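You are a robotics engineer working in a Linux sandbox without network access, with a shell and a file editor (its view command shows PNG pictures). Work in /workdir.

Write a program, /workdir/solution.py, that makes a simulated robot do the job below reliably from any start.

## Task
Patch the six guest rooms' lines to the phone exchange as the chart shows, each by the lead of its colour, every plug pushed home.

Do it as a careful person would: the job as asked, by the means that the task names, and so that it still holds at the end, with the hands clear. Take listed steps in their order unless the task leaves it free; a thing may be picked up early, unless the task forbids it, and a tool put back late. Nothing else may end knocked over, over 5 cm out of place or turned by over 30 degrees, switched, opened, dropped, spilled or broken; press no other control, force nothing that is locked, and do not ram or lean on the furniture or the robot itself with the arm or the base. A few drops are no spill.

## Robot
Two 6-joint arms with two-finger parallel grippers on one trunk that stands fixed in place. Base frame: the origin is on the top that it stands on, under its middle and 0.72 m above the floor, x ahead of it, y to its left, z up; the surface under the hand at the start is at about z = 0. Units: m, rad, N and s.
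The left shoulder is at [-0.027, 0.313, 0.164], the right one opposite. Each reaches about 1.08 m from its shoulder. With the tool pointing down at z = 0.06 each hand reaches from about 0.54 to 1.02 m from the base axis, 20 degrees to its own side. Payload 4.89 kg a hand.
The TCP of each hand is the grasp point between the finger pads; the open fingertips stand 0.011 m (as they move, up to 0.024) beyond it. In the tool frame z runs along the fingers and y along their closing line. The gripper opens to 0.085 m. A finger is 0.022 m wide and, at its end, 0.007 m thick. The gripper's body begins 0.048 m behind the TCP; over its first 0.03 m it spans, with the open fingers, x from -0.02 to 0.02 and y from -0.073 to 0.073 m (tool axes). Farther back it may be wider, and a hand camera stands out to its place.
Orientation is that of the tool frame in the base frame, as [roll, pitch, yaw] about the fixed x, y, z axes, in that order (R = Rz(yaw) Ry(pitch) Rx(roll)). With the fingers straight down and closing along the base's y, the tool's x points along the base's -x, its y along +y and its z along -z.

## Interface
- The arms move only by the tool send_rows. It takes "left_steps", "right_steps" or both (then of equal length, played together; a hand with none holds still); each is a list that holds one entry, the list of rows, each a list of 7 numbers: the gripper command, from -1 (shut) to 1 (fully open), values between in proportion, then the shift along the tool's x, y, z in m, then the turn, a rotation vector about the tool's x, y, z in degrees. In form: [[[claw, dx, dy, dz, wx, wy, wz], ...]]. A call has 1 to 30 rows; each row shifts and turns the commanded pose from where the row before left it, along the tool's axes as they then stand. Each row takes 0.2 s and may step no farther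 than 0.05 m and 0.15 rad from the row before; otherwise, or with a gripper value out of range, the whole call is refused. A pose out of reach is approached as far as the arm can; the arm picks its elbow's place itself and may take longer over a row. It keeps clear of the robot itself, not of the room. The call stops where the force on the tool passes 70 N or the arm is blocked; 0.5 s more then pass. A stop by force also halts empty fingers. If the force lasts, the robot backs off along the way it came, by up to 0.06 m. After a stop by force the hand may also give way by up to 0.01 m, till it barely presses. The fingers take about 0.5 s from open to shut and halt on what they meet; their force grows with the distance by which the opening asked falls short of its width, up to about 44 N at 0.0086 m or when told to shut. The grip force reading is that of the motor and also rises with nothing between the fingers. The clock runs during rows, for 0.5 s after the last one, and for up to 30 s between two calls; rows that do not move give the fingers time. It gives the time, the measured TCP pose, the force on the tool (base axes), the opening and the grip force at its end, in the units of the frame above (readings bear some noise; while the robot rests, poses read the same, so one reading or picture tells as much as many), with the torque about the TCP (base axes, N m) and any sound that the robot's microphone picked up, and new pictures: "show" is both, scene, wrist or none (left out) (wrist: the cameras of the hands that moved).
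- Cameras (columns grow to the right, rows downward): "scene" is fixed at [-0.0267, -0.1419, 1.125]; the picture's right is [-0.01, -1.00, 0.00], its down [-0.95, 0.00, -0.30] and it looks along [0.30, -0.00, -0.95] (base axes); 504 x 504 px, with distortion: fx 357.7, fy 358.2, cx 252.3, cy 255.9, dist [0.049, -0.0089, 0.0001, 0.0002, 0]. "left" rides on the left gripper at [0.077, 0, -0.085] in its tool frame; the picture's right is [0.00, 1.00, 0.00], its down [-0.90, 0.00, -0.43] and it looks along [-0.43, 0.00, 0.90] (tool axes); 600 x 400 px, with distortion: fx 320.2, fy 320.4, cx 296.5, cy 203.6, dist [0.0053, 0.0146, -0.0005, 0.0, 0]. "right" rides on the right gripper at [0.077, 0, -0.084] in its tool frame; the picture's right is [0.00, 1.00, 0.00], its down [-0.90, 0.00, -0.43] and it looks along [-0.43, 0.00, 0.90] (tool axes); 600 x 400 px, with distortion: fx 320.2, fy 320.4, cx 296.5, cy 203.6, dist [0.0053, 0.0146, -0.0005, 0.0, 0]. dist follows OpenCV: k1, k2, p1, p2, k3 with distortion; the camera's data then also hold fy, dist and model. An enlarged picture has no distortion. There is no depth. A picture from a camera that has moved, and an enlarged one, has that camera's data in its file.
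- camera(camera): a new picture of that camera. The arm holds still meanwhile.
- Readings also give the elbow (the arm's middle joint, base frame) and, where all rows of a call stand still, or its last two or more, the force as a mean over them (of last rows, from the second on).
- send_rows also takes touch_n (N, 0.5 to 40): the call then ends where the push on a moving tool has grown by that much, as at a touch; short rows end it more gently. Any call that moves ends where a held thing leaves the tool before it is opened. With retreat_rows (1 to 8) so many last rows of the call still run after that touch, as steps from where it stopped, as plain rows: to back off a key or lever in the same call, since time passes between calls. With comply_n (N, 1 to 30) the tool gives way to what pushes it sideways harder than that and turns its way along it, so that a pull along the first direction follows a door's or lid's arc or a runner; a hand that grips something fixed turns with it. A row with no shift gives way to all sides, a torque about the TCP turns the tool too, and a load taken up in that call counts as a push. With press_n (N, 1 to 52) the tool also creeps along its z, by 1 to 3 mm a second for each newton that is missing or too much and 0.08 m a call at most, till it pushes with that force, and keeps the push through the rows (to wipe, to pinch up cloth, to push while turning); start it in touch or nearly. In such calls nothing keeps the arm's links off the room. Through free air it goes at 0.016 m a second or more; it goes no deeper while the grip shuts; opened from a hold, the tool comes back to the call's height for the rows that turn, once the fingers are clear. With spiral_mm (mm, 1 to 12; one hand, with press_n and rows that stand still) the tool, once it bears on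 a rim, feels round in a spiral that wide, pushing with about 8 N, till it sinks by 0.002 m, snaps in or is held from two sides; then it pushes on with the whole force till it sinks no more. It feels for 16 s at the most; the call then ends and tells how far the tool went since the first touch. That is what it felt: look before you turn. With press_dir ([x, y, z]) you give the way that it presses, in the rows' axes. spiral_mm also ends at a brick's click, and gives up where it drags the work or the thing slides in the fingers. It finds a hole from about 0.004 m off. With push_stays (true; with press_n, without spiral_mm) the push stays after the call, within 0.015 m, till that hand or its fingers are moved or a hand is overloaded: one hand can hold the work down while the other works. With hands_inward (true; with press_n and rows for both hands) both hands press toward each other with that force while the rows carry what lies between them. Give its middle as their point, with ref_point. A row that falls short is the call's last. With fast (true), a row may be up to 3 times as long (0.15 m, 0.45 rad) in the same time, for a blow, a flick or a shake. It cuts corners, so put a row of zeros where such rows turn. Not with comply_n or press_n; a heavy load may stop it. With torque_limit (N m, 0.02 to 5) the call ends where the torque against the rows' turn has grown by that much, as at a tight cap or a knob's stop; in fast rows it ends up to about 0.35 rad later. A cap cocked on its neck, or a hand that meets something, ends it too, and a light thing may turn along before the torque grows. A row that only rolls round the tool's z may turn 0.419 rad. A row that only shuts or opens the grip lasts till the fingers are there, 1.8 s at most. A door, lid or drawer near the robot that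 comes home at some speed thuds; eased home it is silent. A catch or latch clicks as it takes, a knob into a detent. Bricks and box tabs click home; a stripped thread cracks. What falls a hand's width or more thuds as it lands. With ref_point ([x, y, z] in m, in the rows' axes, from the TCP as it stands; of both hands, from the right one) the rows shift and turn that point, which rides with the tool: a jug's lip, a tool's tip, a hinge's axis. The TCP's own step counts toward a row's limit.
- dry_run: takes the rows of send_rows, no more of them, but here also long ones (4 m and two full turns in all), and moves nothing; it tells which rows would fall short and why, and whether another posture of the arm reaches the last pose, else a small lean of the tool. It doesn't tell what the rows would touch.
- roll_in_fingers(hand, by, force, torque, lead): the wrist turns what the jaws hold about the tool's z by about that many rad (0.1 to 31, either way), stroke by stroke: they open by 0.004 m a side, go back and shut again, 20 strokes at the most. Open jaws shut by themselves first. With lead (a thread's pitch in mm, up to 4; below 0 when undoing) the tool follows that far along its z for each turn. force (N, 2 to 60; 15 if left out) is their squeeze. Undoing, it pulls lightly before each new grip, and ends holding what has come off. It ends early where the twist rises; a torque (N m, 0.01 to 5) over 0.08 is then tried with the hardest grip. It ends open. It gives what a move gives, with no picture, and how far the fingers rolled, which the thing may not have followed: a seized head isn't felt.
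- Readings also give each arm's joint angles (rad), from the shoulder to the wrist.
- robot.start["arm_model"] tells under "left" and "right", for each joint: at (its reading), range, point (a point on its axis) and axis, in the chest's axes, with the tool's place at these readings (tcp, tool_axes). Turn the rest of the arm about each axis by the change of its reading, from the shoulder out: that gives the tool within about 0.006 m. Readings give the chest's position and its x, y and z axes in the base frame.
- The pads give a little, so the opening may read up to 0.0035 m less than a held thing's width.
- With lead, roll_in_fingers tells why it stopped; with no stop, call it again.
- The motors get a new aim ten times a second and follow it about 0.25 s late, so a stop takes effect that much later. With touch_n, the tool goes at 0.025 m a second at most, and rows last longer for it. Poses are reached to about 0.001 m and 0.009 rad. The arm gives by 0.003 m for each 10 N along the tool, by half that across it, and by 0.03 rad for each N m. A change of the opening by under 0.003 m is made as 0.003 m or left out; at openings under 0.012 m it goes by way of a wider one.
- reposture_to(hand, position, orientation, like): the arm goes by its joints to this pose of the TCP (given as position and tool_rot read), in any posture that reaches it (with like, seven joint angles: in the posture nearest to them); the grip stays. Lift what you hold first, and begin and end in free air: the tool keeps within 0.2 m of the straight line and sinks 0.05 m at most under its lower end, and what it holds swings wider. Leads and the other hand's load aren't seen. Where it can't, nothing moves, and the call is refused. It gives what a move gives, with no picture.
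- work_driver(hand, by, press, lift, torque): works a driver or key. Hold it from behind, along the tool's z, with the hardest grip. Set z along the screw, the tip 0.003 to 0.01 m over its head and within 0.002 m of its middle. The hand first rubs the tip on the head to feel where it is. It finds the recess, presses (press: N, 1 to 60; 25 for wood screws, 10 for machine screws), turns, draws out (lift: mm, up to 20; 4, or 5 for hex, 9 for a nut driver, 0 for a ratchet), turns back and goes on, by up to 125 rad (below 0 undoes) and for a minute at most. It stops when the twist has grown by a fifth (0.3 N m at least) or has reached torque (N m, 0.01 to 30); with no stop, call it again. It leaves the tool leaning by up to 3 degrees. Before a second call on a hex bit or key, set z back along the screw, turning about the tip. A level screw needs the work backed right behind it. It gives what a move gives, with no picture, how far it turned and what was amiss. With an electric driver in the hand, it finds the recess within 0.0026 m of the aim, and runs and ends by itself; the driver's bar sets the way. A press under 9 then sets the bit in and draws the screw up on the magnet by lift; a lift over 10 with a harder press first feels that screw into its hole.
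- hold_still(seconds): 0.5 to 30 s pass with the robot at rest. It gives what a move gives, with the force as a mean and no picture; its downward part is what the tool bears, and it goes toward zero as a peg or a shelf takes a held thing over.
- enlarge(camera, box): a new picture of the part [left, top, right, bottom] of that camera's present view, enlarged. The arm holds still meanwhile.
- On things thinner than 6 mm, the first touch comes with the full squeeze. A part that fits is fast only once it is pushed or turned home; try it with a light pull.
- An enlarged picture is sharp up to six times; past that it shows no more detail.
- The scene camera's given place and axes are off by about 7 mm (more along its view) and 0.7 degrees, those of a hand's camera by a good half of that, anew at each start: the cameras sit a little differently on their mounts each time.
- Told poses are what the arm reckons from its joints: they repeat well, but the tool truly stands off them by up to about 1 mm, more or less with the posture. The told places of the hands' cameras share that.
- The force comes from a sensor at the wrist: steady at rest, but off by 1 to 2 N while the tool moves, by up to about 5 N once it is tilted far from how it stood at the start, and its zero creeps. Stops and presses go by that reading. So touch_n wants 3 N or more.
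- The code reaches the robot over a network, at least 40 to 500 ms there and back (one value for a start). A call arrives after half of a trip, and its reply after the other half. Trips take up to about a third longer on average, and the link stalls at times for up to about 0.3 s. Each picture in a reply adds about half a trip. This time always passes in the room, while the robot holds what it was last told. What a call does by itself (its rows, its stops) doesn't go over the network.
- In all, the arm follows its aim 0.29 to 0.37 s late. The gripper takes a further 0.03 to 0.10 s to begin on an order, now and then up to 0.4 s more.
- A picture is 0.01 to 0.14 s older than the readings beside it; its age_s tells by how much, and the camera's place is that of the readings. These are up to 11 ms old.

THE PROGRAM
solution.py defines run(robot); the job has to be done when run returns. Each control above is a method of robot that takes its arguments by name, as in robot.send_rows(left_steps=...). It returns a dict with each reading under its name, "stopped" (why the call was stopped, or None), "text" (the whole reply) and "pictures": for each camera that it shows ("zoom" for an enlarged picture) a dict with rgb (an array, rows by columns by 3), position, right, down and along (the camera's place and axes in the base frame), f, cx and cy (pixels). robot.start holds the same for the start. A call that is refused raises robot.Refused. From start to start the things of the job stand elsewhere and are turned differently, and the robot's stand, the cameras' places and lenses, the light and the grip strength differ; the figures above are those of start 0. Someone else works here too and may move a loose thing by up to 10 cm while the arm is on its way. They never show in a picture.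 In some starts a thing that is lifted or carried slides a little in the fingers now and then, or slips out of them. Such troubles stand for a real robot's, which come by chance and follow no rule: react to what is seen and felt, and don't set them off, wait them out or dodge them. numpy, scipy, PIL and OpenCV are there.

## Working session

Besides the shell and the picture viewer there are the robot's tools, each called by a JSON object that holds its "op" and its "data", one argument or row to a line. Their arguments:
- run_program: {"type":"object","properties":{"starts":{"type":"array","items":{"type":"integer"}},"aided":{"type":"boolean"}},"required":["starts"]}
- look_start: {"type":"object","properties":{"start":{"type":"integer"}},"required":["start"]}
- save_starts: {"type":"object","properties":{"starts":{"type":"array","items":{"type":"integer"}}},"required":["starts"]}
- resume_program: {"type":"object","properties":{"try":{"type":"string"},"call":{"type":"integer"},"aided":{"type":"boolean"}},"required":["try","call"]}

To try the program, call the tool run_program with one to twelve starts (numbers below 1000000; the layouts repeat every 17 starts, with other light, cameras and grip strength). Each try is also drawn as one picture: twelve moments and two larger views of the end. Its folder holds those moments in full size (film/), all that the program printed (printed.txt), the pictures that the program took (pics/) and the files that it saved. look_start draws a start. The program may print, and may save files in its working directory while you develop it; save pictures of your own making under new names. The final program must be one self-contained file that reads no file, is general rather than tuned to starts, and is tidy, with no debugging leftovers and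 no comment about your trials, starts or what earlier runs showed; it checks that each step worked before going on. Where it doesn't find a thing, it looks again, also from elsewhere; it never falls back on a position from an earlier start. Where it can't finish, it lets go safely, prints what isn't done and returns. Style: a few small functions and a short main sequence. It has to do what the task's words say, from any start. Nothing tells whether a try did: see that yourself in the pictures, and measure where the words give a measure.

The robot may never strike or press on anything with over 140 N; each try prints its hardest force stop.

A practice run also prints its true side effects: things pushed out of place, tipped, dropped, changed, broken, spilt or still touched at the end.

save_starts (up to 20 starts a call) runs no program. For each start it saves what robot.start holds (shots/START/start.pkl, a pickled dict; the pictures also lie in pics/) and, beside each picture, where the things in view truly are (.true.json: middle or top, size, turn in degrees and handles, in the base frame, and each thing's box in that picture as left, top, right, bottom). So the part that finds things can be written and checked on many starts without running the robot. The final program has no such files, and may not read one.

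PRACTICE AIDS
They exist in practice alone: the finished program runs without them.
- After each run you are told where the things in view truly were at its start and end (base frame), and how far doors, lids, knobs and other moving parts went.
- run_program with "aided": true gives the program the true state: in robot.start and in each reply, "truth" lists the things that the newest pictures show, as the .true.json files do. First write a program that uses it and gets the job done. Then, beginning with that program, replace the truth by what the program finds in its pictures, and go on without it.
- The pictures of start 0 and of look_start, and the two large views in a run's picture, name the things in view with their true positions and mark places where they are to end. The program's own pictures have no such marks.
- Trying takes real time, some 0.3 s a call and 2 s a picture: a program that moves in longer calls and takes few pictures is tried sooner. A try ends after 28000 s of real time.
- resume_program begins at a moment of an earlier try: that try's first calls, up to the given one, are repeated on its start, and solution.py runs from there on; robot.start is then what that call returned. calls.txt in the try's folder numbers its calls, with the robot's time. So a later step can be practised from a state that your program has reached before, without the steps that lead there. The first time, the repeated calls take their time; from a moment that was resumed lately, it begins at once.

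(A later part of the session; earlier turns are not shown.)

```bash
cd /workdir && cat src/f_desk.py
```

```text
# ---------------------------------------------------------------- moving about the desk

CARRY_LEVEL, TRAVEL_LEVEL, LANES = 0.085, 0.11, (-0.09, -0.06, -0.035)
LEAST_HAND_RADIUS, WRIST_RADII = 0.13, (0.29, 0.35)
DESK_FRONT, DESK_BEHIND, DESK_HALF_WIDTH = -0.08, 0.44, 0.74
CAMERA_POLE = link_solid((0, 0, 0), (0, 0, 0.5), 0.03), Solid(np.vstack(
    [block([-0.055, 0.055], [-0.055, 0.055], [0, 0.02]), block([-0.04, 0.075], [-0.03, 0.03], [0.115])]), False)
NARROW_GAP, WIDE_GAP, LOOKING_GAP = 20 * MM, 26 * MM, 60 * MM

# Postures from which to look at the desk: the hand's yaw and pitch, and the view's angle to the fingers.
FROM_ABOVE = [(yaw, pitch, 15) for yaw in (0, -90, 90) for pitch in (0, 20, 40)]
STRAIGHT_DOWN = (0, 15, 15), (0, 28, 28), (-90, 20, 20), (90, 20, 20)

# The ways to hold a plug so that it can go into a jack, as the hand's frame in the plug's.
JACK_GRIPS = [pose((-back * MM, 0, 0), pitch=lean) @ pose(yaw=yaw)
              for yaw in (0, 180) for back, lean in ((3, 0), (6, 7), (9, 15))]


@dataclass(frozen=True)
class Jack:
    box: int
    number: int

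    def frame(self, arm, depth=HOME):
        """The frame of a plug whose nose is so deep in this jack."""
        return arm.boxes[self.box] @ shift(*JACKS[self.number]) @ shift(depth - NOSE_TIP)

    def approach(self, arm, grip, depth=-3.5 * MM):
        """The places by which a hand comes down in front of this jack."""
        front = arm.place_for(self.frame(arm, depth) @ grip)
        return at_level(front, CARRY_LEVEL), front

    def __str__(self):
        return f"room 11{self.number + 1}" if self.box == GUESTS else f"exchange {'ABCDEF'[self.number]}"


ALL_JACKS = [Jack(box, number) for box in (GUESTS, EXCHANGE) for number in range(len(JACKS))]


@functools.lru_cache
def hand_outline(gap):
    """Points on the fingers, gripper, wrist and camera, in the hand's frame."""
    inner = gap / 2 / MM
    heights, depths, widths = np.transpose([
        (-2.5, 11, inner + 7), (1.5, 11, inner + 12.5), (5.5, 11, inner + 14.5), (35, 11, inner + 16),
        (44, 19, inner + 31), (55, 20, inner + 33), (88, 25, 68), (105, 38, 68), (120, 40, 45), (190, 42, 42),
        (210, 55, 55), (330, 60, 60)])
    points = [block([-105, -80, -55], [-25, 0, 25], [85, 110, 135])]
    for z in [-2.5, 1.5, *np.arange(5.5, 110, 5), *np.arange(120, 331, 30)]:
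        ys = np.linspace(inner if z < 70 else 0, np.interp(z, heights, widths), 3)
        points.append(block(np.linspace(-1, 1, 4) * np.interp(z, heights, depths), [*ys, *-ys], [z]))
    return np.vstack(points) * MM


def finger_solids(arm):
    inner = arm.gap / 2 / MM - 3
    return [Solid(apply(arm.frame, block([-13, 13], [side * inner, side * (inner + 12)], [0, 40]) * MM), False)
            for side in (1, -1)]


def link_solids(arm, frame):
    """The base, shoulder and upper arm with the hand at this frame."""
    joints = arm.joints(frame)
    corners = [(*arm.base, 0.03), *([] if joints is None else joints[:3])]
    return [link_solid(start, end, LINK_RADIUS + 0.015) for start, end in zip(corners, corners[1:])]


def rest_place(arm):
    return np.array([0.09, arm.sign * 0.15, 0.63, 0, 0, 0])


def clearance(points, solids):
    return min((solid.distance(points).min() for solid in solids), default=1.0)


def off_base(arm, place, wrist_radius):
    """The place with the hand leant and drawn away from its own arm's base; None if it is far enough."""
    frame = frame_of(place)
    radius = np.linalg.norm(place[:2] - arm.base)
    out = np.array([*(place[:2] - arm.base), 0]) / radius
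    push = max(0, LEAST_HAND_RADIUS - radius)
    lean = np.arcsin(max(-1, (wrist_radius - radius - push) / WRIST[2])) - np.arcsin(frame[:3, 2] @ out)
    frame = twist([0, 0, 0, *np.cross((0, 0, lean), out)]) @ frame
    return np.array([*(place[:3] + push * out), *place_of(frame, place[3])[3:]]) if lean > 0 else None


def round_base(arm, corners, wrist_radius=WRIST_RADII[0]):
    """The way through the corners, bent where the hand would come too near its own arm's base."""
    places = [corners[0]]
    for start, end in zip(corners, corners[1:]):
        steps = np.linspace(start, end, int(np.linalg.norm((end - start)[:2]) / 0.035) + 2)[1:]
        *between, last = [off_base(arm, place, wrist_radius) for place in steps]
        places += [place for place in between if place is not None] + [end if last is None else last]
    return [*places[:-1], corners[-1]]


class Desk:
    """The two arms, of which one works at a time, and what is known of the things on the desk."""

    def __init__(self, robot):
        self.arms = [Arm(robot, side) for side in ("left", "right")]
        self.working = set(self.arms)
        self.idle_links = {arm: link_solids(other, frame_of(rest_place(other)))
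                           for arm, other in itertools.permutations(self.arms)}
        self.no_direct = False  # DEV
        self.middle, self.solids = shift(0.3), []
        self.hands = {jack: [] for jack in ALL_JACKS}
        self.wanted, self.seated, self.standing_out, self.draped = {}, {}, [], set()
        self.overview, self.last_seen, self.tried = None, {}, []
        self.tipped, self.pitches = None, []

    def local(self, points):
        """Points as seen from the middle between the two boxes."""
        return apply(inv(self.middle), points)

    def nearest_first(self, point):
        return sorted(self.arms, key=lambda arm: -arm.sign * self.local(point)[1])

    def seats(self, colour):
        """Where the plugs of a colour sit in their jacks."""
        return [jack.frame(self.arms[0])[:3, 3] for jack in self.seated if self.wanted[jack] == colour]

    def seat(self, jack):
        """Note that a plug sits in this jack, and keep the fingers off it and its stiff end of cord."""
        self.seated[jack] = Solid(apply(jack.frame(self.arms[0]), [*BODY, *ring(-38 * MM, 4 * MM)]))

    def room(self, arm, frame, gap):
        """How far hand and arm stay from the boxes, the chart and the walls; -1 if out of reach."""
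        joints = arm.joints(frame)
        if joints is None:
            return -1.0

        def leeway(points):
            x, y, _ = self.local(points).T
            return min(clearance(points, self.solids), DESK_BEHIND - x.max(), DESK_HALF_WIDTH - np.abs(y).max())

        links = np.linspace(joints[2:-1], joints[3:], 6).reshape(-1, 3)
        return min(leeway(apply(frame, hand_outline(gap))), min(leeway(links), *links[:, 2]) - LINK_RADIUS)

    def over_boxes(self, points, margin=0.055):
        """Which of the points lie over the boxes, behind them or within a margin in front of them."""
        x, y, _ = self.local(points).T
        return (x > -margin) & (np.abs(y) < BOX_SPACING + 0.01)

    def in_lane(self, place, lane, level):
        """The place drawn back to a lane in front of the boxes."""
        x, y, _ = self.local(place[:3])
        return np.array([*apply(self.middle, (min(x, lane), y, 0))[:2], level, *place[3:]])

    def is_free(self, arm, places, first=None):
        """Whether the way through the places is roomy, or at least no tighter than at its ends."""
        room = [self.room(arm, frame_of(place), arm.gap) for place in arm.path(places, 0.025, 15, first)]
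        return min(room) >= min(0.012, room[0], max(room[-1], 0)) - 2 * MM

    def route(self, arm, goal, then=()):
        """Places that lead the hand clear of everything to the goal, or None. Leads go by a lane."""
        carrying = arm.gap == 0
        level = CARRY_LEVEL if carrying else TRAVEL_LEVEL
        first, last = (at_level(place, max(place[2], level)) for place in (arm.aim, goal))
        low = min(first[2], last[2])
        lanes = [[self.in_lane(place, lane, low) for place in (first, last)] for lane in LANES]
        level_way = [at_level(first, low), at_level(last, low)]
        turn_first = [np.array([*first[:3], *last[3:]]), at_level(last, max(first[2], last[2]))]
        if not carrying:
            ways = [[], level_way, turn_first, lanes[1]]
        elif self.over_boxes(np.linspace(first, last, 20)[:, :3]).any():
            ways = [*lanes, level_way]
        else:
            ways = [level_way, *lanes]
        for way, wrist_radius in itertools.product(ways, WRIST_RADII if carrying else WRIST_RADII[:1]):
            places = [*round_base(arm, [first, *way, last], wrist_radius), goal]
            if self.is_free(arm, places, first) and arm.can_reach(*places, *then):
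                return places
        return None

    def straighten(self, arm):
        """Stand a steeply leaning hand upright."""
        if frame_of(arm.aim)[2, 2] < 0.85:
            self.back_out(arm)

    def back_out(self, arm):
        """Leave a cramped or an outstretched posture, upward and if possible upright."""
        bearing = np.degrees(np.arctan2(*(arm.aim[:2] - arm.base)[::-1])) + 180 * (arm.radius(arm.frame) > 0.65)
        for lean, up, away, aside in itertools.product((0, 1), (0.04, 0.15), (0.06, 0.15, 0), (0, 0.1, -0.1)):
            moved = arm.aim + [*apply(pose(yaw=bearing), (away, aside, up)), 0, 0, 0]
            places = [moved, moved * [1, 1, 1, 1, lean, lean]]
            if self.is_free(arm, places) and arm.can_reach(*places):
                return arm.go_or_return(*places)
        return False

    def travel(self, arm, goal, then=()):
        places = self.route(arm, goal, then)
        return places is not None and arm.go_or_return(*places)

    def park(self, arm):
        rest = rest_place(arm)
        for _ in range(4):
            if self.travel(arm, rest):
                self.working.discard(arm)
                return
            if not self.travel(arm, rest + [0.25, -arm.sign * 0.1, -0.22, 0, 0, 0]):
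                self.back_out(arm)
        raise Trouble(f"the {arm.side} arm did not get out of the way")

    def use(self, arm):
        """Make room for an arm by parking the other one."""
        for other in self.working - {arm}:
            self.park(other)
        self.working.add(arm)

    def lookouts(self, point, distance, postures):
        """Arms and places from which to look at a point; first those that are new and from which little is hidden."""
        around, found = block(*[np.linspace(-0.09, 0.09, 7)] * 2, [0.01]) + (*point[:2], 0), []
        for rank, arm in enumerate(self.nearest_first(point)):
            solids = self.solids + self.idle_links[arm]
            for number, posture in enumerate(postures):
                place = arm.viewpoint((*point[:2], 0), distance, *posture)
                frame = frame_of(place)
                if self.room(arm, frame, LOOKING_GAP) > 0.02:
                    rays = np.linspace(around, (frame @ arm.camera_in_hand)[:3, 3], 20)
                    hidden = np.any([solid.distance(rays) < 0 for solid in solids + link_solids(arm, frame)], (0, 1))
                    cost = 40 * hidden.mean() + 8 * rank + number + 2 * self.tries_near(frame, 0.04)
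                    found.append((cost, arm, place))
        return [(arm, place) for _, arm, place in sorted(found, key=lambda item: item[0])]

    def survey(self, point, size=0.15, distance=0.38, postures=FROM_ABOVE):
        """A look from above at the desk within `size` of a point, or None if no camera gets there."""
        for arm, place in self.lookouts(point, distance, postures):
            self.use(arm)
            arm.gap = LOOKING_GAP
            if self.travel(arm, place):
                arm.robot.tag = 'survey'  # DEV
                self.tried.append(arm.frame)
                view = arm.look(apply(pose((*point[:2], 0), place[3]), [(-size, 0, 0), (size, 0, 0)]))
                if arm.table_tint is None:
                    around = grid(*[np.linspace(-0.08, 0.08, 40)] * 2, [0])[:, :, 0] + point
                    arm.table_tint = np.median(tints(sample(view.rgb, view.project(around))), (0, 1))
                return self.see(arm, view)
        return None

    def see(self, arm, view):
        """The view with its leads and loose plugs made out."""
        solids = [*self.solids, *CAMERA_POLE, *finger_solids(arm)]
        solids += [solid for each in self.arms for solid in link_solids(each, each.frame)]
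        sight = Sight(view, arm.table_tint, solids)
        arm.robot.note(solids=[(q.planes, np.unique(q.points.astype(np.float32), axis=0)[::1 if len(q.points) < 900 else 4], q.coloured) for q in solids], tint=arm.table_tint)  # DEV
        sight.plugs = [plug for plug in sight.plugs if all(
            np.linalg.norm(view.project(seat) - view.project(plug.frame[:3, 3])) > 0.012 * sight.scale
            for seat in self.seats(plug.colour))]
        self.last_seen.update({plug.colour: plug.frame[:3, 3] for plug in sight.plugs if plug.is_clear})
        return sight

    def tries_near(self, frame, distance):
        """How often a hand has been to about this place for the present jack; in the same posture counts more."""
        return sum(1 + 0.5 * np.allclose(frame, earlier, atol=0.08)
                   for earlier in self.tried if apart(frame, earlier) < distance)


# ---------------------------------------------------------------- getting to know the desk

def raise_arms(desk):
    for arm in sorted(desk.arms, key=lambda arm: arm.sign * arm.aim[1]):
        arm.go(at_level(arm.aim, max(arm.aim[2], 0.33)), (0.36, arm.sign * 0.36, 0.5, 0, 0, 0))


def locate_boxes(desk, arm):
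    """Find the boxes from above, looking again until they are in the middle of the picture."""
    for y in (0, 0.15, -0.12):
        middle = shift(0.3, y)
        for _ in range(3):
            arm.go(arm.viewpoint(apply(middle, (0.04, 0, BOX_HEIGHT)), 0.40, slant=15))
            guess, (score, middle) = middle, find_boxes(arm.look())
            print('boxes', round(score, 2), middle[:2, 3], yaw_of(middle))  # DEV
            if score > 0.45 and apart(guess, middle) < 0.03:
                desk.middle = middle
                desk.solids = [box_solid(middle @ shift(y=side * BOX_SPACING / 2)) for side in (1, -1)]
                return
    raise Trouble("the jack boxes were not found")


def calibrate(desk, arm):
    """Look at the jacks from several sides to learn the camera's mount and the boxes' frames."""
    sightings = []
    arm.mount, arm.boxes, _ = adjust(sightings, desk.middle)
    for aside in (35, 20):
        postures = (0, -20, 0.24), (-aside, -15, 0.2), (0, 0, 0.2), (aside, -15, 0.2)
        for which, (yaw, pitch, distance) in itertools.product((GUESTS, EXCHANGE)[::arm.sign], postures):
            row = apply(arm.boxes[which], block([0], [-0.125, 0.125], [0.01, 0.06]))
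            if any(desk.travel(arm, arm.viewpoint(row.mean(0), distance, yaw, lean, 28)) for lean in (pitch, 0)):
                view = arm.look(row)
                sightings.append((view, which, find_jacks(view, arm.boxes[which], which, 0.02)))
                arm.mount, arm.boxes, _ = adjust(sightings, desk.middle)
        sightings = [(view, which, find_jacks(view, arm.boxes[which], which, 3 * MM)) for view, which, _ in sightings]
        arm.mount, arm.boxes, misfit = adjust(sightings, desk.middle)
        print('calibrated', arm.side, [len(s[2]) for s in sightings], round(misfit, 2), (arm.boxes[0] + arm.boxes[1])[:3, 3] / 2)  # DEV
        counts = np.bincount([which for _, which, jacks in sightings for _ in jacks], minlength=2)
        if counts.min() >= 10 and misfit < 1.5:
            between = np.mean(arm.boxes, axis=0)
            desk.middle = pose((*between[:2, 3], 0), yaw_of(between))
            desk.solids[:2] = map(box_solid, arm.boxes)
            return
    raise Trouble(f"the {arm.side} camera did not make out the jacks")


def learn_reach(desk, arm):
    """Note for each jack the grips in which this arm can bring a plug to it."""
    arm.gap = NARROW_GAP
    desk.travel(arm, arm.place_for(desk.middle @ shift(0, -arm.sign * 0.1, 0.2)))
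    for jack, grip in itertools.product(ALL_JACKS, JACK_GRIPS):
        above, front = jack.approach(arm, grip, -5 * MM)
        if desk.route(arm, above, [front]) is not None:
            desk.hands[jack].append((arm, grip))
    print('reach', arm.side, [''.join(str(i) for i, g in enumerate(JACK_GRIPS) if any(a is arm and h is g for a, h in desk.hands[j])) for j in ALL_JACKS])  # DEV


def study_chart(desk, arm):
    """Read which colour each jack is to get, looking again until the chart is clear."""
    for y in (0, 0.1, -0.1):
        chart = desk.middle @ shift(0.18, y)
        for _ in range(3):
            centre = apply(chart @ SHEET, (0.15, 0, 0))
            any(desk.travel(arm, arm.viewpoint(centre, 0.40, 0, pitch, 19)) for pitch in (-30, -20, -10))
            view = arm.look()
            score, chart = find_chart(view, desk.middle)
            rows = read_chart(view, chart)
            print('chart', round(score, 2), chart[:2, 3], yaw_of(chart), rows)  # DEV
            if rows and score > 0.62:
                desk.solids.append(chart_solid(chart))
                desk.wanted = {Jack(box, number): COLOURS.index(colour)
                               for colour, numbers in rows.items() for box, number in enumerate(numbers)}
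                return
    raise Trouble("the chart could not be read")


def get_to_know(desk):
    left, right = desk.arms
    raise_arms(desk)
    desk.use(left)
    locate_boxes(desk, left)
    calibrate(desk, left)
    study_chart(desk, left)
    learn_reach(desk, left)
    desk.use(right)
    calibrate(desk, right)
    learn_reach(desk, right)


def order_leads(desk):
    """Look over both sides of the desk; the leads' colours, side by side and uppermost first.

    That side begins whose loose ends will be drawn farthest in front of the boxes.
    """
    breaks = np.zeros(len(COLOURS))
    for x, y in ((0.14, -0.37), (-0.08, -0.37), (0.14, 0.37), (-0.08, 0.37)):
        sight = desk.survey(apply(desk.middle, (x, y, 0)))
        breaks += [sight.breaks(colour) if sight else 0 for colour in range(len(COLOURS))]
    ys = [desk.local(desk.last_seen.get(colour, (0, -1, 0)))[1] for colour in range(len(COLOURS))]
    inward = {jack: desk.local(jack.frame(desk.arms[0])[:3, 3])[1] * np.sign(ys[colour])
              for jack, colour in desk.wanted.items()}
    first_side = ys[desk.wanted[min((jack for jack in inward if inward[jack] > 0), key=inward.get)]]
    print('breaks', dict(zip(COLOURS, breaks.tolist())))  # DEV
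    ranks = [(y * first_side < 0, abs(y) > BOX_SPACING, count, abs(y)) for y, count in zip(ys, breaks)]
    return sorted(range(len(COLOURS)), key=lambda colour: ranks[colour])
```

```bash
cd /workdir && sed -n 1,400p src/g_work.py
```

```text
# ---------------------------------------------------------------- choosing how to take a lead

HOVER, AT_NOSE = shift(z=0.08), shift(28.5 * MM)
CORD_GAP, HANDOVER_GAP = 18 * MM, 50 * MM
LIFTED_CORD, FREE_CORD = 0.15, 0.35
ANY_GRIPS = [pose(pitch=lean) @ pose(yaw=yaw) for yaw in (0, 180) for lean in (0, 12, -12, 25, -25, 38, -38)]
SEARCH_SPOTS = [(x, y, 0) for x in (-0.28, -0.08, 0.12, 0.3) for y in (-0.6, -0.37, -0.12, 0.12, 0.37, 0.6)]


@dataclass
class Grasp:
    """A hand's frame around a plug's body, its nose or its cord.

    `grip` is that frame as seen from the plug, and `jack` the one to which it can go straight.
    """
    cost: float
    arm: Arm
    plug: Plug
    frame: np.ndarray
    grip: np.ndarray
    gap: float
    jack: Jack = None
    by_cord: bool = False
    by_nose: bool = False


def has_room(desk, arm, frame, gap, from_idle_arm=-0.01):
    """Whether the open hand fits there, clear of the furniture, the cartons, the seated plugs and the idle arm."""
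    points = apply(frame, hand_outline(gap))
    low = points[points[:, 2] < 0.066]
    in_carton = [desk.overview.label_at(low * [1, 1, 0] + [0, 0, z]) == CARTON for z in (0.012, 0.05)]
    return (arm.radius(frame) > 0.225 and not np.all(in_carton, axis=0).any()
            and clearance(low, desk.seated.values()) > 0 and desk.room(arm, frame, gap) > 2.5 * MM
            and clearance(points, desk.idle_links[arm]) > from_idle_arm)


def clutter(plug, frame, gap):
    """How much of other leads lies between the open fingers, and of any lead under their tips."""
    ys = np.linspace(-1, 1, 30) * (gap / 2 + 9 * MM)
    labels = plug.sight.label_at(apply(frame, grid(np.arange(-13, 14, 2) * MM, ys, [0])[:, :, 0]))
    return np.mean((labels <= WHITE) & ((labels != plug.colour) | (np.abs(ys) > gap / 2)))


def awkwardness(desk, arm, plug, frame, gap, shyness):
    """What speaks against putting the open hand there; infinite if it does not fit. `shyness` weighs clutter."""
    points = apply(frame, hand_outline(gap))
    plugs = [*desk.seated.values(), *(other.solid for other in plug.sight.plugs if other.is_clear)]
    to_plugs = clearance(points[points[:, 2] < 0.045], plugs)
    if to_plugs < 0 or not has_room(desk, arm, frame, gap):
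        return np.inf
    lean = np.degrees(np.arccos(min(1, frame[2, 2])))
    return (lean / 30 + max(0, 5 - to_plugs / MM) / 12 + shyness * clutter(plug, frame, gap)
            + 0.3 * (arm not in desk.working) + desk.tries_near(frame, 0.012))


def off_table(frame, gap):
    """The shift along z that keeps the open fingers just above the table."""
    return shift(z=max(0, 0.9 * MM - apply(frame, hand_outline(gap))[:, 2].min()))


def doubt(plug):
    return 4 * max(0, 0.8 - plug.score)


def is_tipped(desk, plug):
    """Whether the fingers have just felt this plug lying on its side."""
    return desk.tipped is not None and apart(desk.tipped, plug.frame) < 0.015


def as_propped(desk, plug):
    """The frame of a plug that its cord props up at the pitch which the last grasps have shown."""
    frame = plug.frame @ pose(pitch=np.median([0, 0, *desk.pitches][-3:]))
    view, level = plug.sight.view, PLUG_LEVEL - apply(frame, [*BODY, *NOSE])[:, 2].min()
    frame[:3, 3] = view.at_height(view.project(frame[:3, 3]), level)
    return frame


def body_grasps(desk, plug, jacks):
    """The ways to take a plug by its body; those in which it can go straight to the first jack cost least."""
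    hands = [(arm, grip, jack, 1.5 * rank) for rank, jack in enumerate(jacks) for arm, grip in desk.hands[jack]]
    hands += itertools.product(desk.arms, ANY_GRIPS, [None], [2.5])
    postures = [(WIDE_GAP, 0), *((NARROW_GAP, roll) for roll in (0, 10, -10, 20, -20))]
    lying = as_propped(desk, plug)
    for (arm, grip, jack, cost), (gap, roll) in itertools.product(hands, postures):
        tilted = lying @ pose(roll=roll)
        raised = off_table(tilted @ grip, gap) @ grip
        if raised[2, 3] < 5 * MM and not (jack and abs(roll) > 10):
            frame = tilted @ raised
            turn = arm.place_for(frame)[3] - arm.place_for(jack.frame(arm) @ grip)[3] if jack else 0
            cost += 9 * bool(jack and desk.no_direct)  # DEV
            cost += (awkwardness(desk, arm, plug, frame, gap, 3) + abs(roll) / 10 + 0.8 * (grip[1, 1] < 0)
                     + 2 * (abs(turn) > 200) + doubt(plug))
            yield Grasp(cost, arm, plug, frame, raised, gap, jack)


def meetings(desk, grasp, jack):
    """Where a plug held by its nose can change hands above the boxes: the giver's frame and the taker's grasps.

    Each hand leans to its own side, so that the two stand at right angles around the plug.
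    """
    y = jack.frame(grasp.arm)[1, 3]
    takers = [(arm, grip) for arm, grip in desk.hands[jack]
              if arm is not grasp.arm and grip[0, 2] < grasp.grip[0, 2] + 0.01]
    for ahead, off_centre in ((0.03, 0.12), (0.07, 0.06), (0.04, 0)):
        spot, ways = (ahead, np.clip(y, -off_centre, off_centre) - y, 0.1), []
        for arm, grip in [(grasp.arm, grasp.grip), *takers]:
            frame = jack.frame(arm) @ pose(spot, roll=-45 * arm.sign) @ grip
            if (arm.radius(frame) > 0.26 and desk.room(arm, frame, HANDOVER_GAP) > 0.01
                    and all(np.linalg.norm(frame[:3, 3] - seat) < FREE_CORD for seat in desk.seats(grasp.plug.colour))):
                ways.append(Grasp(0, arm, grasp.plug, frame, grip, HANDOVER_GAP, jack))
        if len(ways) > 1 and ways[0].arm is grasp.arm:
            yield ways[0].frame, ways[1:]


def nose_grasps(desk, plug, jacks):
    """The ways to take a plug by its nose; the best of all if it lies on its side and can change hands."""
    for arm, grip, gap in itertools.product(desk.arms, ANY_GRIPS, (WIDE_GAP, CORD_GAP)):
        raised = off_table(plug.frame @ grip, gap) @ AT_NOSE @ grip
        if raised[2, 3] < 3 * MM:
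            frame = plug.frame @ raised
            cost = 3 + awkwardness(desk, arm, plug, frame, gap, 3) + 0.8 * (grip[1, 1] < 0) + doubt(plug)
            grasp = Grasp(cost, arm, plug, frame, raised, gap, by_nose=True)
            grasp.cost -= 5 * (is_tipped(desk, plug) and any(meetings(desk, grasp, jacks[0])))
            yield grasp


def cord_grasps(desk, plug):
    """The ways to take a lead by its cord: the nearer to the plug the better, and not where it leaves a jack."""
    bits = list(plug.sight.find_cord(plug.colour)) + [plug.frame @ shift(-26 * MM, 0, -PLUG_LEVEL)] * plug.is_clear
    bits.sort(key=lambda bit: apart(bit, plug.frame))
    for bit in bits[:18] + bits[18:54:2]:
        length = apart(bit, plug.frame)
        if any(np.linalg.norm(seat - bit[:3, 3]) < min(0.17, 0.04 + 1.3 * length) for seat in desk.seats(plug.colour)):
            continue
        bit = bit @ pose(yaw=180 * ((inv(bit) @ plug.frame)[0, 3] < 0))
        bit = min((bit @ shift(y=aside * MM) for aside in (0, 2, -2, 4, -4)),
                  key=lambda frame: clutter(plug, frame @ shift(z=2 * MM), CORD_GAP))
        for arm, grip in itertools.product(desk.arms, ANY_GRIPS):
            frame = off_table(bit @ grip, CORD_GAP) @ bit @ grip
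            cost = 3.5 + awkwardness(desk, arm, plug, frame, CORD_GAP, 20) + 0.8 * (grip[1, 1] < 0) + 15 * length
            yield Grasp(cost, arm, plug, frame, shift(-min(length, 0.06)) @ grip, CORD_GAP, by_cord=True)


def grasps(desk, plugs, jacks):
    """All the ways to take these plugs; of a lead's two, the one nearer to the boxes goes first."""
    for plug in plugs:
        firm = [*body_grasps(desk, plug, jacks), *nose_grasps(desk, plug, jacks)] if plug.is_clear else []
        for grasp in (*firm, *cord_grasps(desk, plug)):
            grasp.cost += 12 * abs(desk.local(plug.frame[:3, 3])[1])
            if np.isfinite(grasp.cost):
                yield grasp


def choose(desk, options):
    """The cheapest grasp that its arm reaches, with the route to the place above it."""
    refused = []
    for grasp in sorted(options, key=lambda grasp: grasp.cost):
        arm, place = grasp.arm, grasp.arm.place_for(grasp.frame)
        near = [other.frame for other in refused
                if other.arm is arm and other.by_cord == grasp.by_cord and apart(grasp.frame, other.frame) < 0.04]
        if (len(near) > (10 if grasp.by_cord else 20)
                or any(np.allclose(grasp.frame, frame, atol=0.01) for frame in near)):
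            continue
        desk.use(arm)
        arm.gap = grasp.gap
        places = desk.route(arm, place_of(grasp.frame @ HOVER, place[3]), then=[place])
        if places is not None:
            return grasp, places
        refused.append(grasp)
    raise Trouble("no hand fits around the lead")


def search(desk, colour):
    """Looks for a lead: where it was last seen, at what may be its plug or cord, and ever farther off."""
    last = desk.last_seen.get(colour, desk.middle[:3, 3])
    hints = [(last, 1), *((spot, 0) for spot in apply(desk.middle, SEARCH_SPOTS))]
    hints += [(seat - (0.07, 0, 0), 0.15) for seat in desk.seats(colour)]
    visited = []
    while hints:
        hints.sort(key=lambda hint: hint[1] - np.linalg.norm(hint[0] - last))
        spot, _ = hints.pop()
        if (desk.local(spot)[0] > DESK_BEHIND - 0.08 or clearance(spot + (0, 0, 0.07), desk.solids) < 0
                or any(np.linalg.norm(spot - other) < 0.1 for other in visited)):
            continue
        visited.append(spot)
        if sight := desk.survey(spot):
            cord = list(sight.find_cord(colour))
            hints += [(plug.frame[:3, 3], 0.3) for plug in sight.plugs if plug.colour == colour and plug.score > 0.4]
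            hints += [(bit[:3, 3], 0.1) for bit in cord if not sight.view.shows(bit[:3, 3], margin=40)]
            yield sight, cord


def loose_plugs(desk, colour):
    """A lead's loose plugs or, if none shows clearly, the best guess at its loose end."""
    guesses, start = [], [*desk.seats(colour), desk.middle[:3, 3]][0]
    for looks, (sight, cord) in enumerate(search(desk, colour)):
        plugs = [plug for plug in sight.plugs if plug.colour == colour and plug.in_view]
        if any(plug.is_clear and desk.tries_near(plug.frame, 0.015) < 6 for plug in plugs):
            return [plug for plug in plugs if plug.is_clear]
        guesses += plugs + [Plug(colour, bit, min(0.3, np.linalg.norm(bit[:3, 3] - start) / 3), sight) for bit in cord]
        if looks >= 6 and len(guesses) > 10:
            return [max(guesses, key=lambda guess: guess.score - 0.07 * desk.tries_near(guess.frame, 0.03))]
    raise Trouble("the lead was not found")


def look_closer(desk, grasp):
    """The plug as it shows from above the grasp; the earlier guess if it does not show clearly."""
    arm, aimed = grasp.arm, grasp.plug
    around = apply(pose(grasp.frame[:3, 3], yaw_of(grasp.frame)), block([-0.055, 0.055], [-0.085, 0.085], [0]))
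    arm.robot.tag = 'hover'  # DEV
    sight = desk.see(arm, arm.look(around))
    near = [plug for plug in sight.plugs if plug.colour == aimed.colour and apart(plug.frame, aimed.frame) < 0.015]
    shown = [aimed, *(plug for plug in sight.plugs if plug.is_clear)]
    sight.plugs += [plug for plug in desk.overview.plugs
                    if all(apart(plug.frame, other.frame) > 0.012 for other in shown)]
    if not (near or grasp.by_cord):
        raise Trouble("the plug is no longer there")
    guess = Plug(aimed.colour, aimed.frame, aimed.score * bool(near), sight)
    return [plug for plug in near if plug.is_clear] or [guess]


def hover_over(desk, plugs, jacks):
    """Bring a hand above the handiest plug, looking again until the grasp is settled."""
    grasp, places = choose(desk, grasps(desk, plugs, jacks))
    for _ in range(3):
        if not grasp.arm.go_or_return(*places):
            break
        before, (grasp, places) = grasp, choose(desk, grasps(desk, look_closer(desk, grasp), jacks))
        if (grasp.arm is before.arm and apart(grasp.frame, before.frame) < 0.03
                and np.allclose(grasp.frame, before.frame, atol=0.25)):
            break
    print('  grasp', grasp.arm.side, 'cord' if grasp.by_cord else 'pin' if grasp.by_nose else 'direct' if grasp.jack else 'relay', 'score %.2f' % grasp.plug.score, (desk.local(grasp.frame[:3, 3]) * 1e3).round(), place_of(grasp.frame)[3:].round(), grasp.gap, grasp.arm.robot.error(grasp.plug))  # DEV
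    desk.tried.append(grasp.frame)
    if not grasp.arm.go_or_return(*places[-1:] if apart(grasp.arm.frame, frame_of(places[-1])) < 0.02 else places):
        raise Trouble("the hand did not get above the lead")
    return grasp


# ---------------------------------------------------------------- taking, carrying and laying down

NOSE_ON_ITS_SIDE, ON_ITS_SIDE, FLAT, ASKEW = 9.5 * MM, 14.6 * MM, 15.7 * MM, 21.5 * MM
GENTLE = 8

# Shapes to give a lead whose plug lies tipped: how far it is drawn from a seated end, or spread from a loose one.
LEAD_SHAPES = [(0.385, 0.13), (0.22, 0.2), (0.41, 0.08), (0.3, 0.25), (0.17, 0.16)]


def holds(grasp):
    least = 1 * MM if grasp.by_cord else 6.5 * MM if grasp.by_nose else 12.5 * MM
    return least < grasp.arm.read("finger_gap") < (9 * MM if grasp.by_cord else ASKEW)


def holds_flat(grasp):
    return ON_ITS_SIDE < grasp.arm.read("finger_gap") < FLAT


def holds_on_side(grasp):
    most = NOSE_ON_ITS_SIDE if grasp.by_nose else ON_ITS_SIDE
    return holds(grasp) and not grasp.by_cord and grasp.arm.read("finger_gap") < most


def lower(arm, place):
    """Go down to a place, slowly at the end; tells whether nothing was in the way."""
    start = place + (arm.aim - place) * min(1, 0.018 / np.linalg.norm((arm.aim - place)[:3]))
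    arrived = arm.go(*np.linspace(start, place, 9), step=5 * MM, touch_n=GENTLE)
    return arrived or apart(arm.frame, frame_of(place)) < 4 * MM


def rise(arm):
    """Draw the hand back along its fingers, and up to the height at which it carries."""
    hand = frame_of(arm.aim)
    way = np.clip((CARRY_LEVEL - hand[2, 3]) / hand[2, 2], 0.01, 0.09 if hand[2, 2] > 0.7 else 0.015)
    back = place_of(hand @ shift(z=way), arm.aim[3])
    return arm.go(back, at_level(back, max(back[2], CARRY_LEVEL)), step=5 * MM, touch_n=GENTLE)


def let_go(arm, least_gap=CORD_GAP):
    arm.set_gap(np.clip(arm.read("finger_gap") + 6 * MM, least_gap, FULL_GAP))
    any(rise(arm) for _ in range(2))


def lift(arm):
    """Lift a lead; one that lies under a patched cord is first drawn out from beneath it."""
    low = arm.aim + [0, 0, 3 * MM, 0, 0, 0]
    if rise(arm):
        return True
    arm.go(low, step=3 * MM)
    outs = [low + [x, y, 0, 0, 0, 0] for x, y in ((-0.05, 0), (-0.03, 0.04), (-0.03, -0.04))]
    out = next((out for out in outs if arm.can_reach(out)), None)
    return out is not None and arm.go_or_return(out, step=3 * MM, touch_n=GENTLE) and rise(arm)


def square_up(desk, grasp, is_right):
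    """Lean the fingers to either side and shut them anew, until they have the right faces of a tipped plug."""
    arm = grasp.arm
    for roll in (22, -22):
        frame = grasp.frame @ inv(grasp.grip) @ pose(roll=roll) @ grasp.grip
        frame = off_table(frame, WIDE_GAP) @ frame
        place, above = (place_of(each, arm.aim[3]) for each in (frame, frame @ HOVER))
        if not is_right(grasp) and has_room(desk, arm, frame, WIDE_GAP) and arm.can_reach(place, above):
            arm.set_gap(WIDE_GAP)
            arm.go(at_level(arm.aim, place[2]), place, touch_n=GENTLE)
            arm.set_gap(0)
            print('  rock', roll, arm.read("finger_gap"))  # DEV


def take(desk, grasp):
    """Go down, shut the fingers and lift; a plug that proves to lie on its side is left to be taken by its nose."""
    arm, known = grasp.arm, is_tipped(desk, grasp.plug)
    desk.pitches.append(0)
    if not lower(arm, place_of(grasp.frame, arm.aim[3])):
        rise(arm)
        raise Trouble("something is in the way of the fingers")
    arm.set_gap(0)
    print('  took', arm.read("finger_gap"), arm.read("gripper_force"))  # DEV
    if grasp.jack and arm.read("finger_gap") > FLAT:
        square_up(desk, grasp, holds_flat)
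    elif grasp.by_nose and known:
        square_up(desk, grasp, holds_on_side)
    if holds_on_side(grasp) and not (known or grasp.by_nose):
        desk.tipped = grasp.plug.frame
        raise Trouble("the plug lies on its side")
    desk.tipped = None
    if not (holds(grasp) and lift(arm) and holds(grasp)):
        raise Trouble("the lead did not come up in the fingers")


def carry(desk, grasp, goal, then):
    """Carry the lead to the goal, stopping if it catches; False if there is no way there."""
    arm = grasp.arm
    places = desk.route(arm, goal, then)
    if places is None:
        return False
    way = np.array(arm.path(places, 0.02, 90))[:, :3]
    if desk.over_boxes(way, 0.02).any():
        desk.draped.add(grasp.plug.colour)
    if arm.go(*places, step=0.02, touch_n=GENTLE) and holds(grasp):
        return True
    if holds(grasp):
        arm.go_back(touch_n=GENTLE)
    desk.last_seen[grasp.plug.colour] = arm.frame[:3, 3]
    desk.tried += [frame_of(place) @ inv(grasp.grip) for place in then]
    raise Trouble("the lead caught or slipped on the way")


def tow(desk, grasp):
    """Draw a lead along the whole front of the boxes, so that its loose end comes to lie in the open."""
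    side = np.sign(desk.local(grasp.frame[:3, 3])[1])
    ends = [desk.middle @ shift(lane, -side * y) @ grasp.grip for y in (0.26, 0.21) for lane in LANES]
    any(carry(desk, grasp, at_level(grasp.arm.place_for(end), CARRY_LEVEL), []) for end in ends)
    print('  tow', (desk.local(grasp.arm.aim[:3]) * 1e3).round())  # DEV


def taut(place, seat, length):
    """The place raised until it lies so far from a seated plug."""
    return at_level(place, seat[2] + np.sqrt(max(0.01, length ** 2 - np.sum((place[:2] - seat[:2]) ** 2))))


def lift_over(desk, grasp, goal):
    """Raise a half-patched lead that lies over or between the boxes, and let it down in front of the goal."""
    arm, start, colour = grasp.arm, grasp.arm.aim, grasp.plug.colour
    ways = (-0.16, 0.36), (-0.11, 0.36), (-0.11, 0.3), (-0.07, 0.3)
    for seat, (lane, length) in itertools.product(desk.seats(colour) if colour in desk.draped else [], ways):
        behind = apply(desk.middle, (min(desk.local(start[:3])[0], BOX_DEPTH), desk.local(seat)[1], 0))
        low = desk.in_lane(goal, lane, CARRY_LEVEL)
        arc = [taut(place, seat, length) for place in (np.array([*behind, *start[3:]]), low)]
        places = round_base(arm, [start, *arc, low])
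        if desk.is_free(arm, places) and arm.can_reach(*places):
            print('  draw', lane, length, arc[1][2].round(2))  # DEV
            if arm.go_or_return(*places, step=0.02, touch_n=GENTLE):
                desk.draped.discard(colour)
            return
    print('  NO draw' * len(desk.seats(colour)) * (colour in desk.draped))  # DEV


def unhandiness(desk, spot, jacks):
    """How hard it would be to take a plug from this spot straight to one of the jacks, from 0 to 5."""
    frames = [(arm, spot @ grip) for jack in jacks for arm, grip in desk.hands[jack]]
    costs = [np.clip(60 * max(0.275 - arm.radius(frame), arm.radius(frame) - 0.88), 0, 5) for arm, frame in frames]
    for cost, (arm, frame) in sorted(zip(costs, frames), key=lambda item: item[0]):
        if (desk.room(arm, frame, WIDE_GAP) > 0.012 and desk.room(arm, frame @ HOVER @ HOVER, WIDE_GAP) > 0.01
                and has_room(desk, arm, frame, WIDE_GAP, from_idle_arm=0.025)):
            return cost
    return 5


def cord_needed(desk, seat, point):
    """The length of the way from a seated plug to a point, round the corner of the boxes."""
    x, y, _ = desk.local(point)
    corner = apply(desk.middle, (min(x, -0.05), np.clip(y, -BOX_SPACING, BOX_SPACING), 0))
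    return np.linalg.norm((seat - corner)[:2]) + np.linalg.norm((point - corner)[:2])


def strain(desk, plug, lying, spot, shape):
    """How ill a spot suits the lead's other end. `shape`, if any, is the span and spread to give the lead."""
    span, spread = shape or (FREE_CORD, 0.06)
    cost = 0
    for seat in desk.seats(plug.colour):
```

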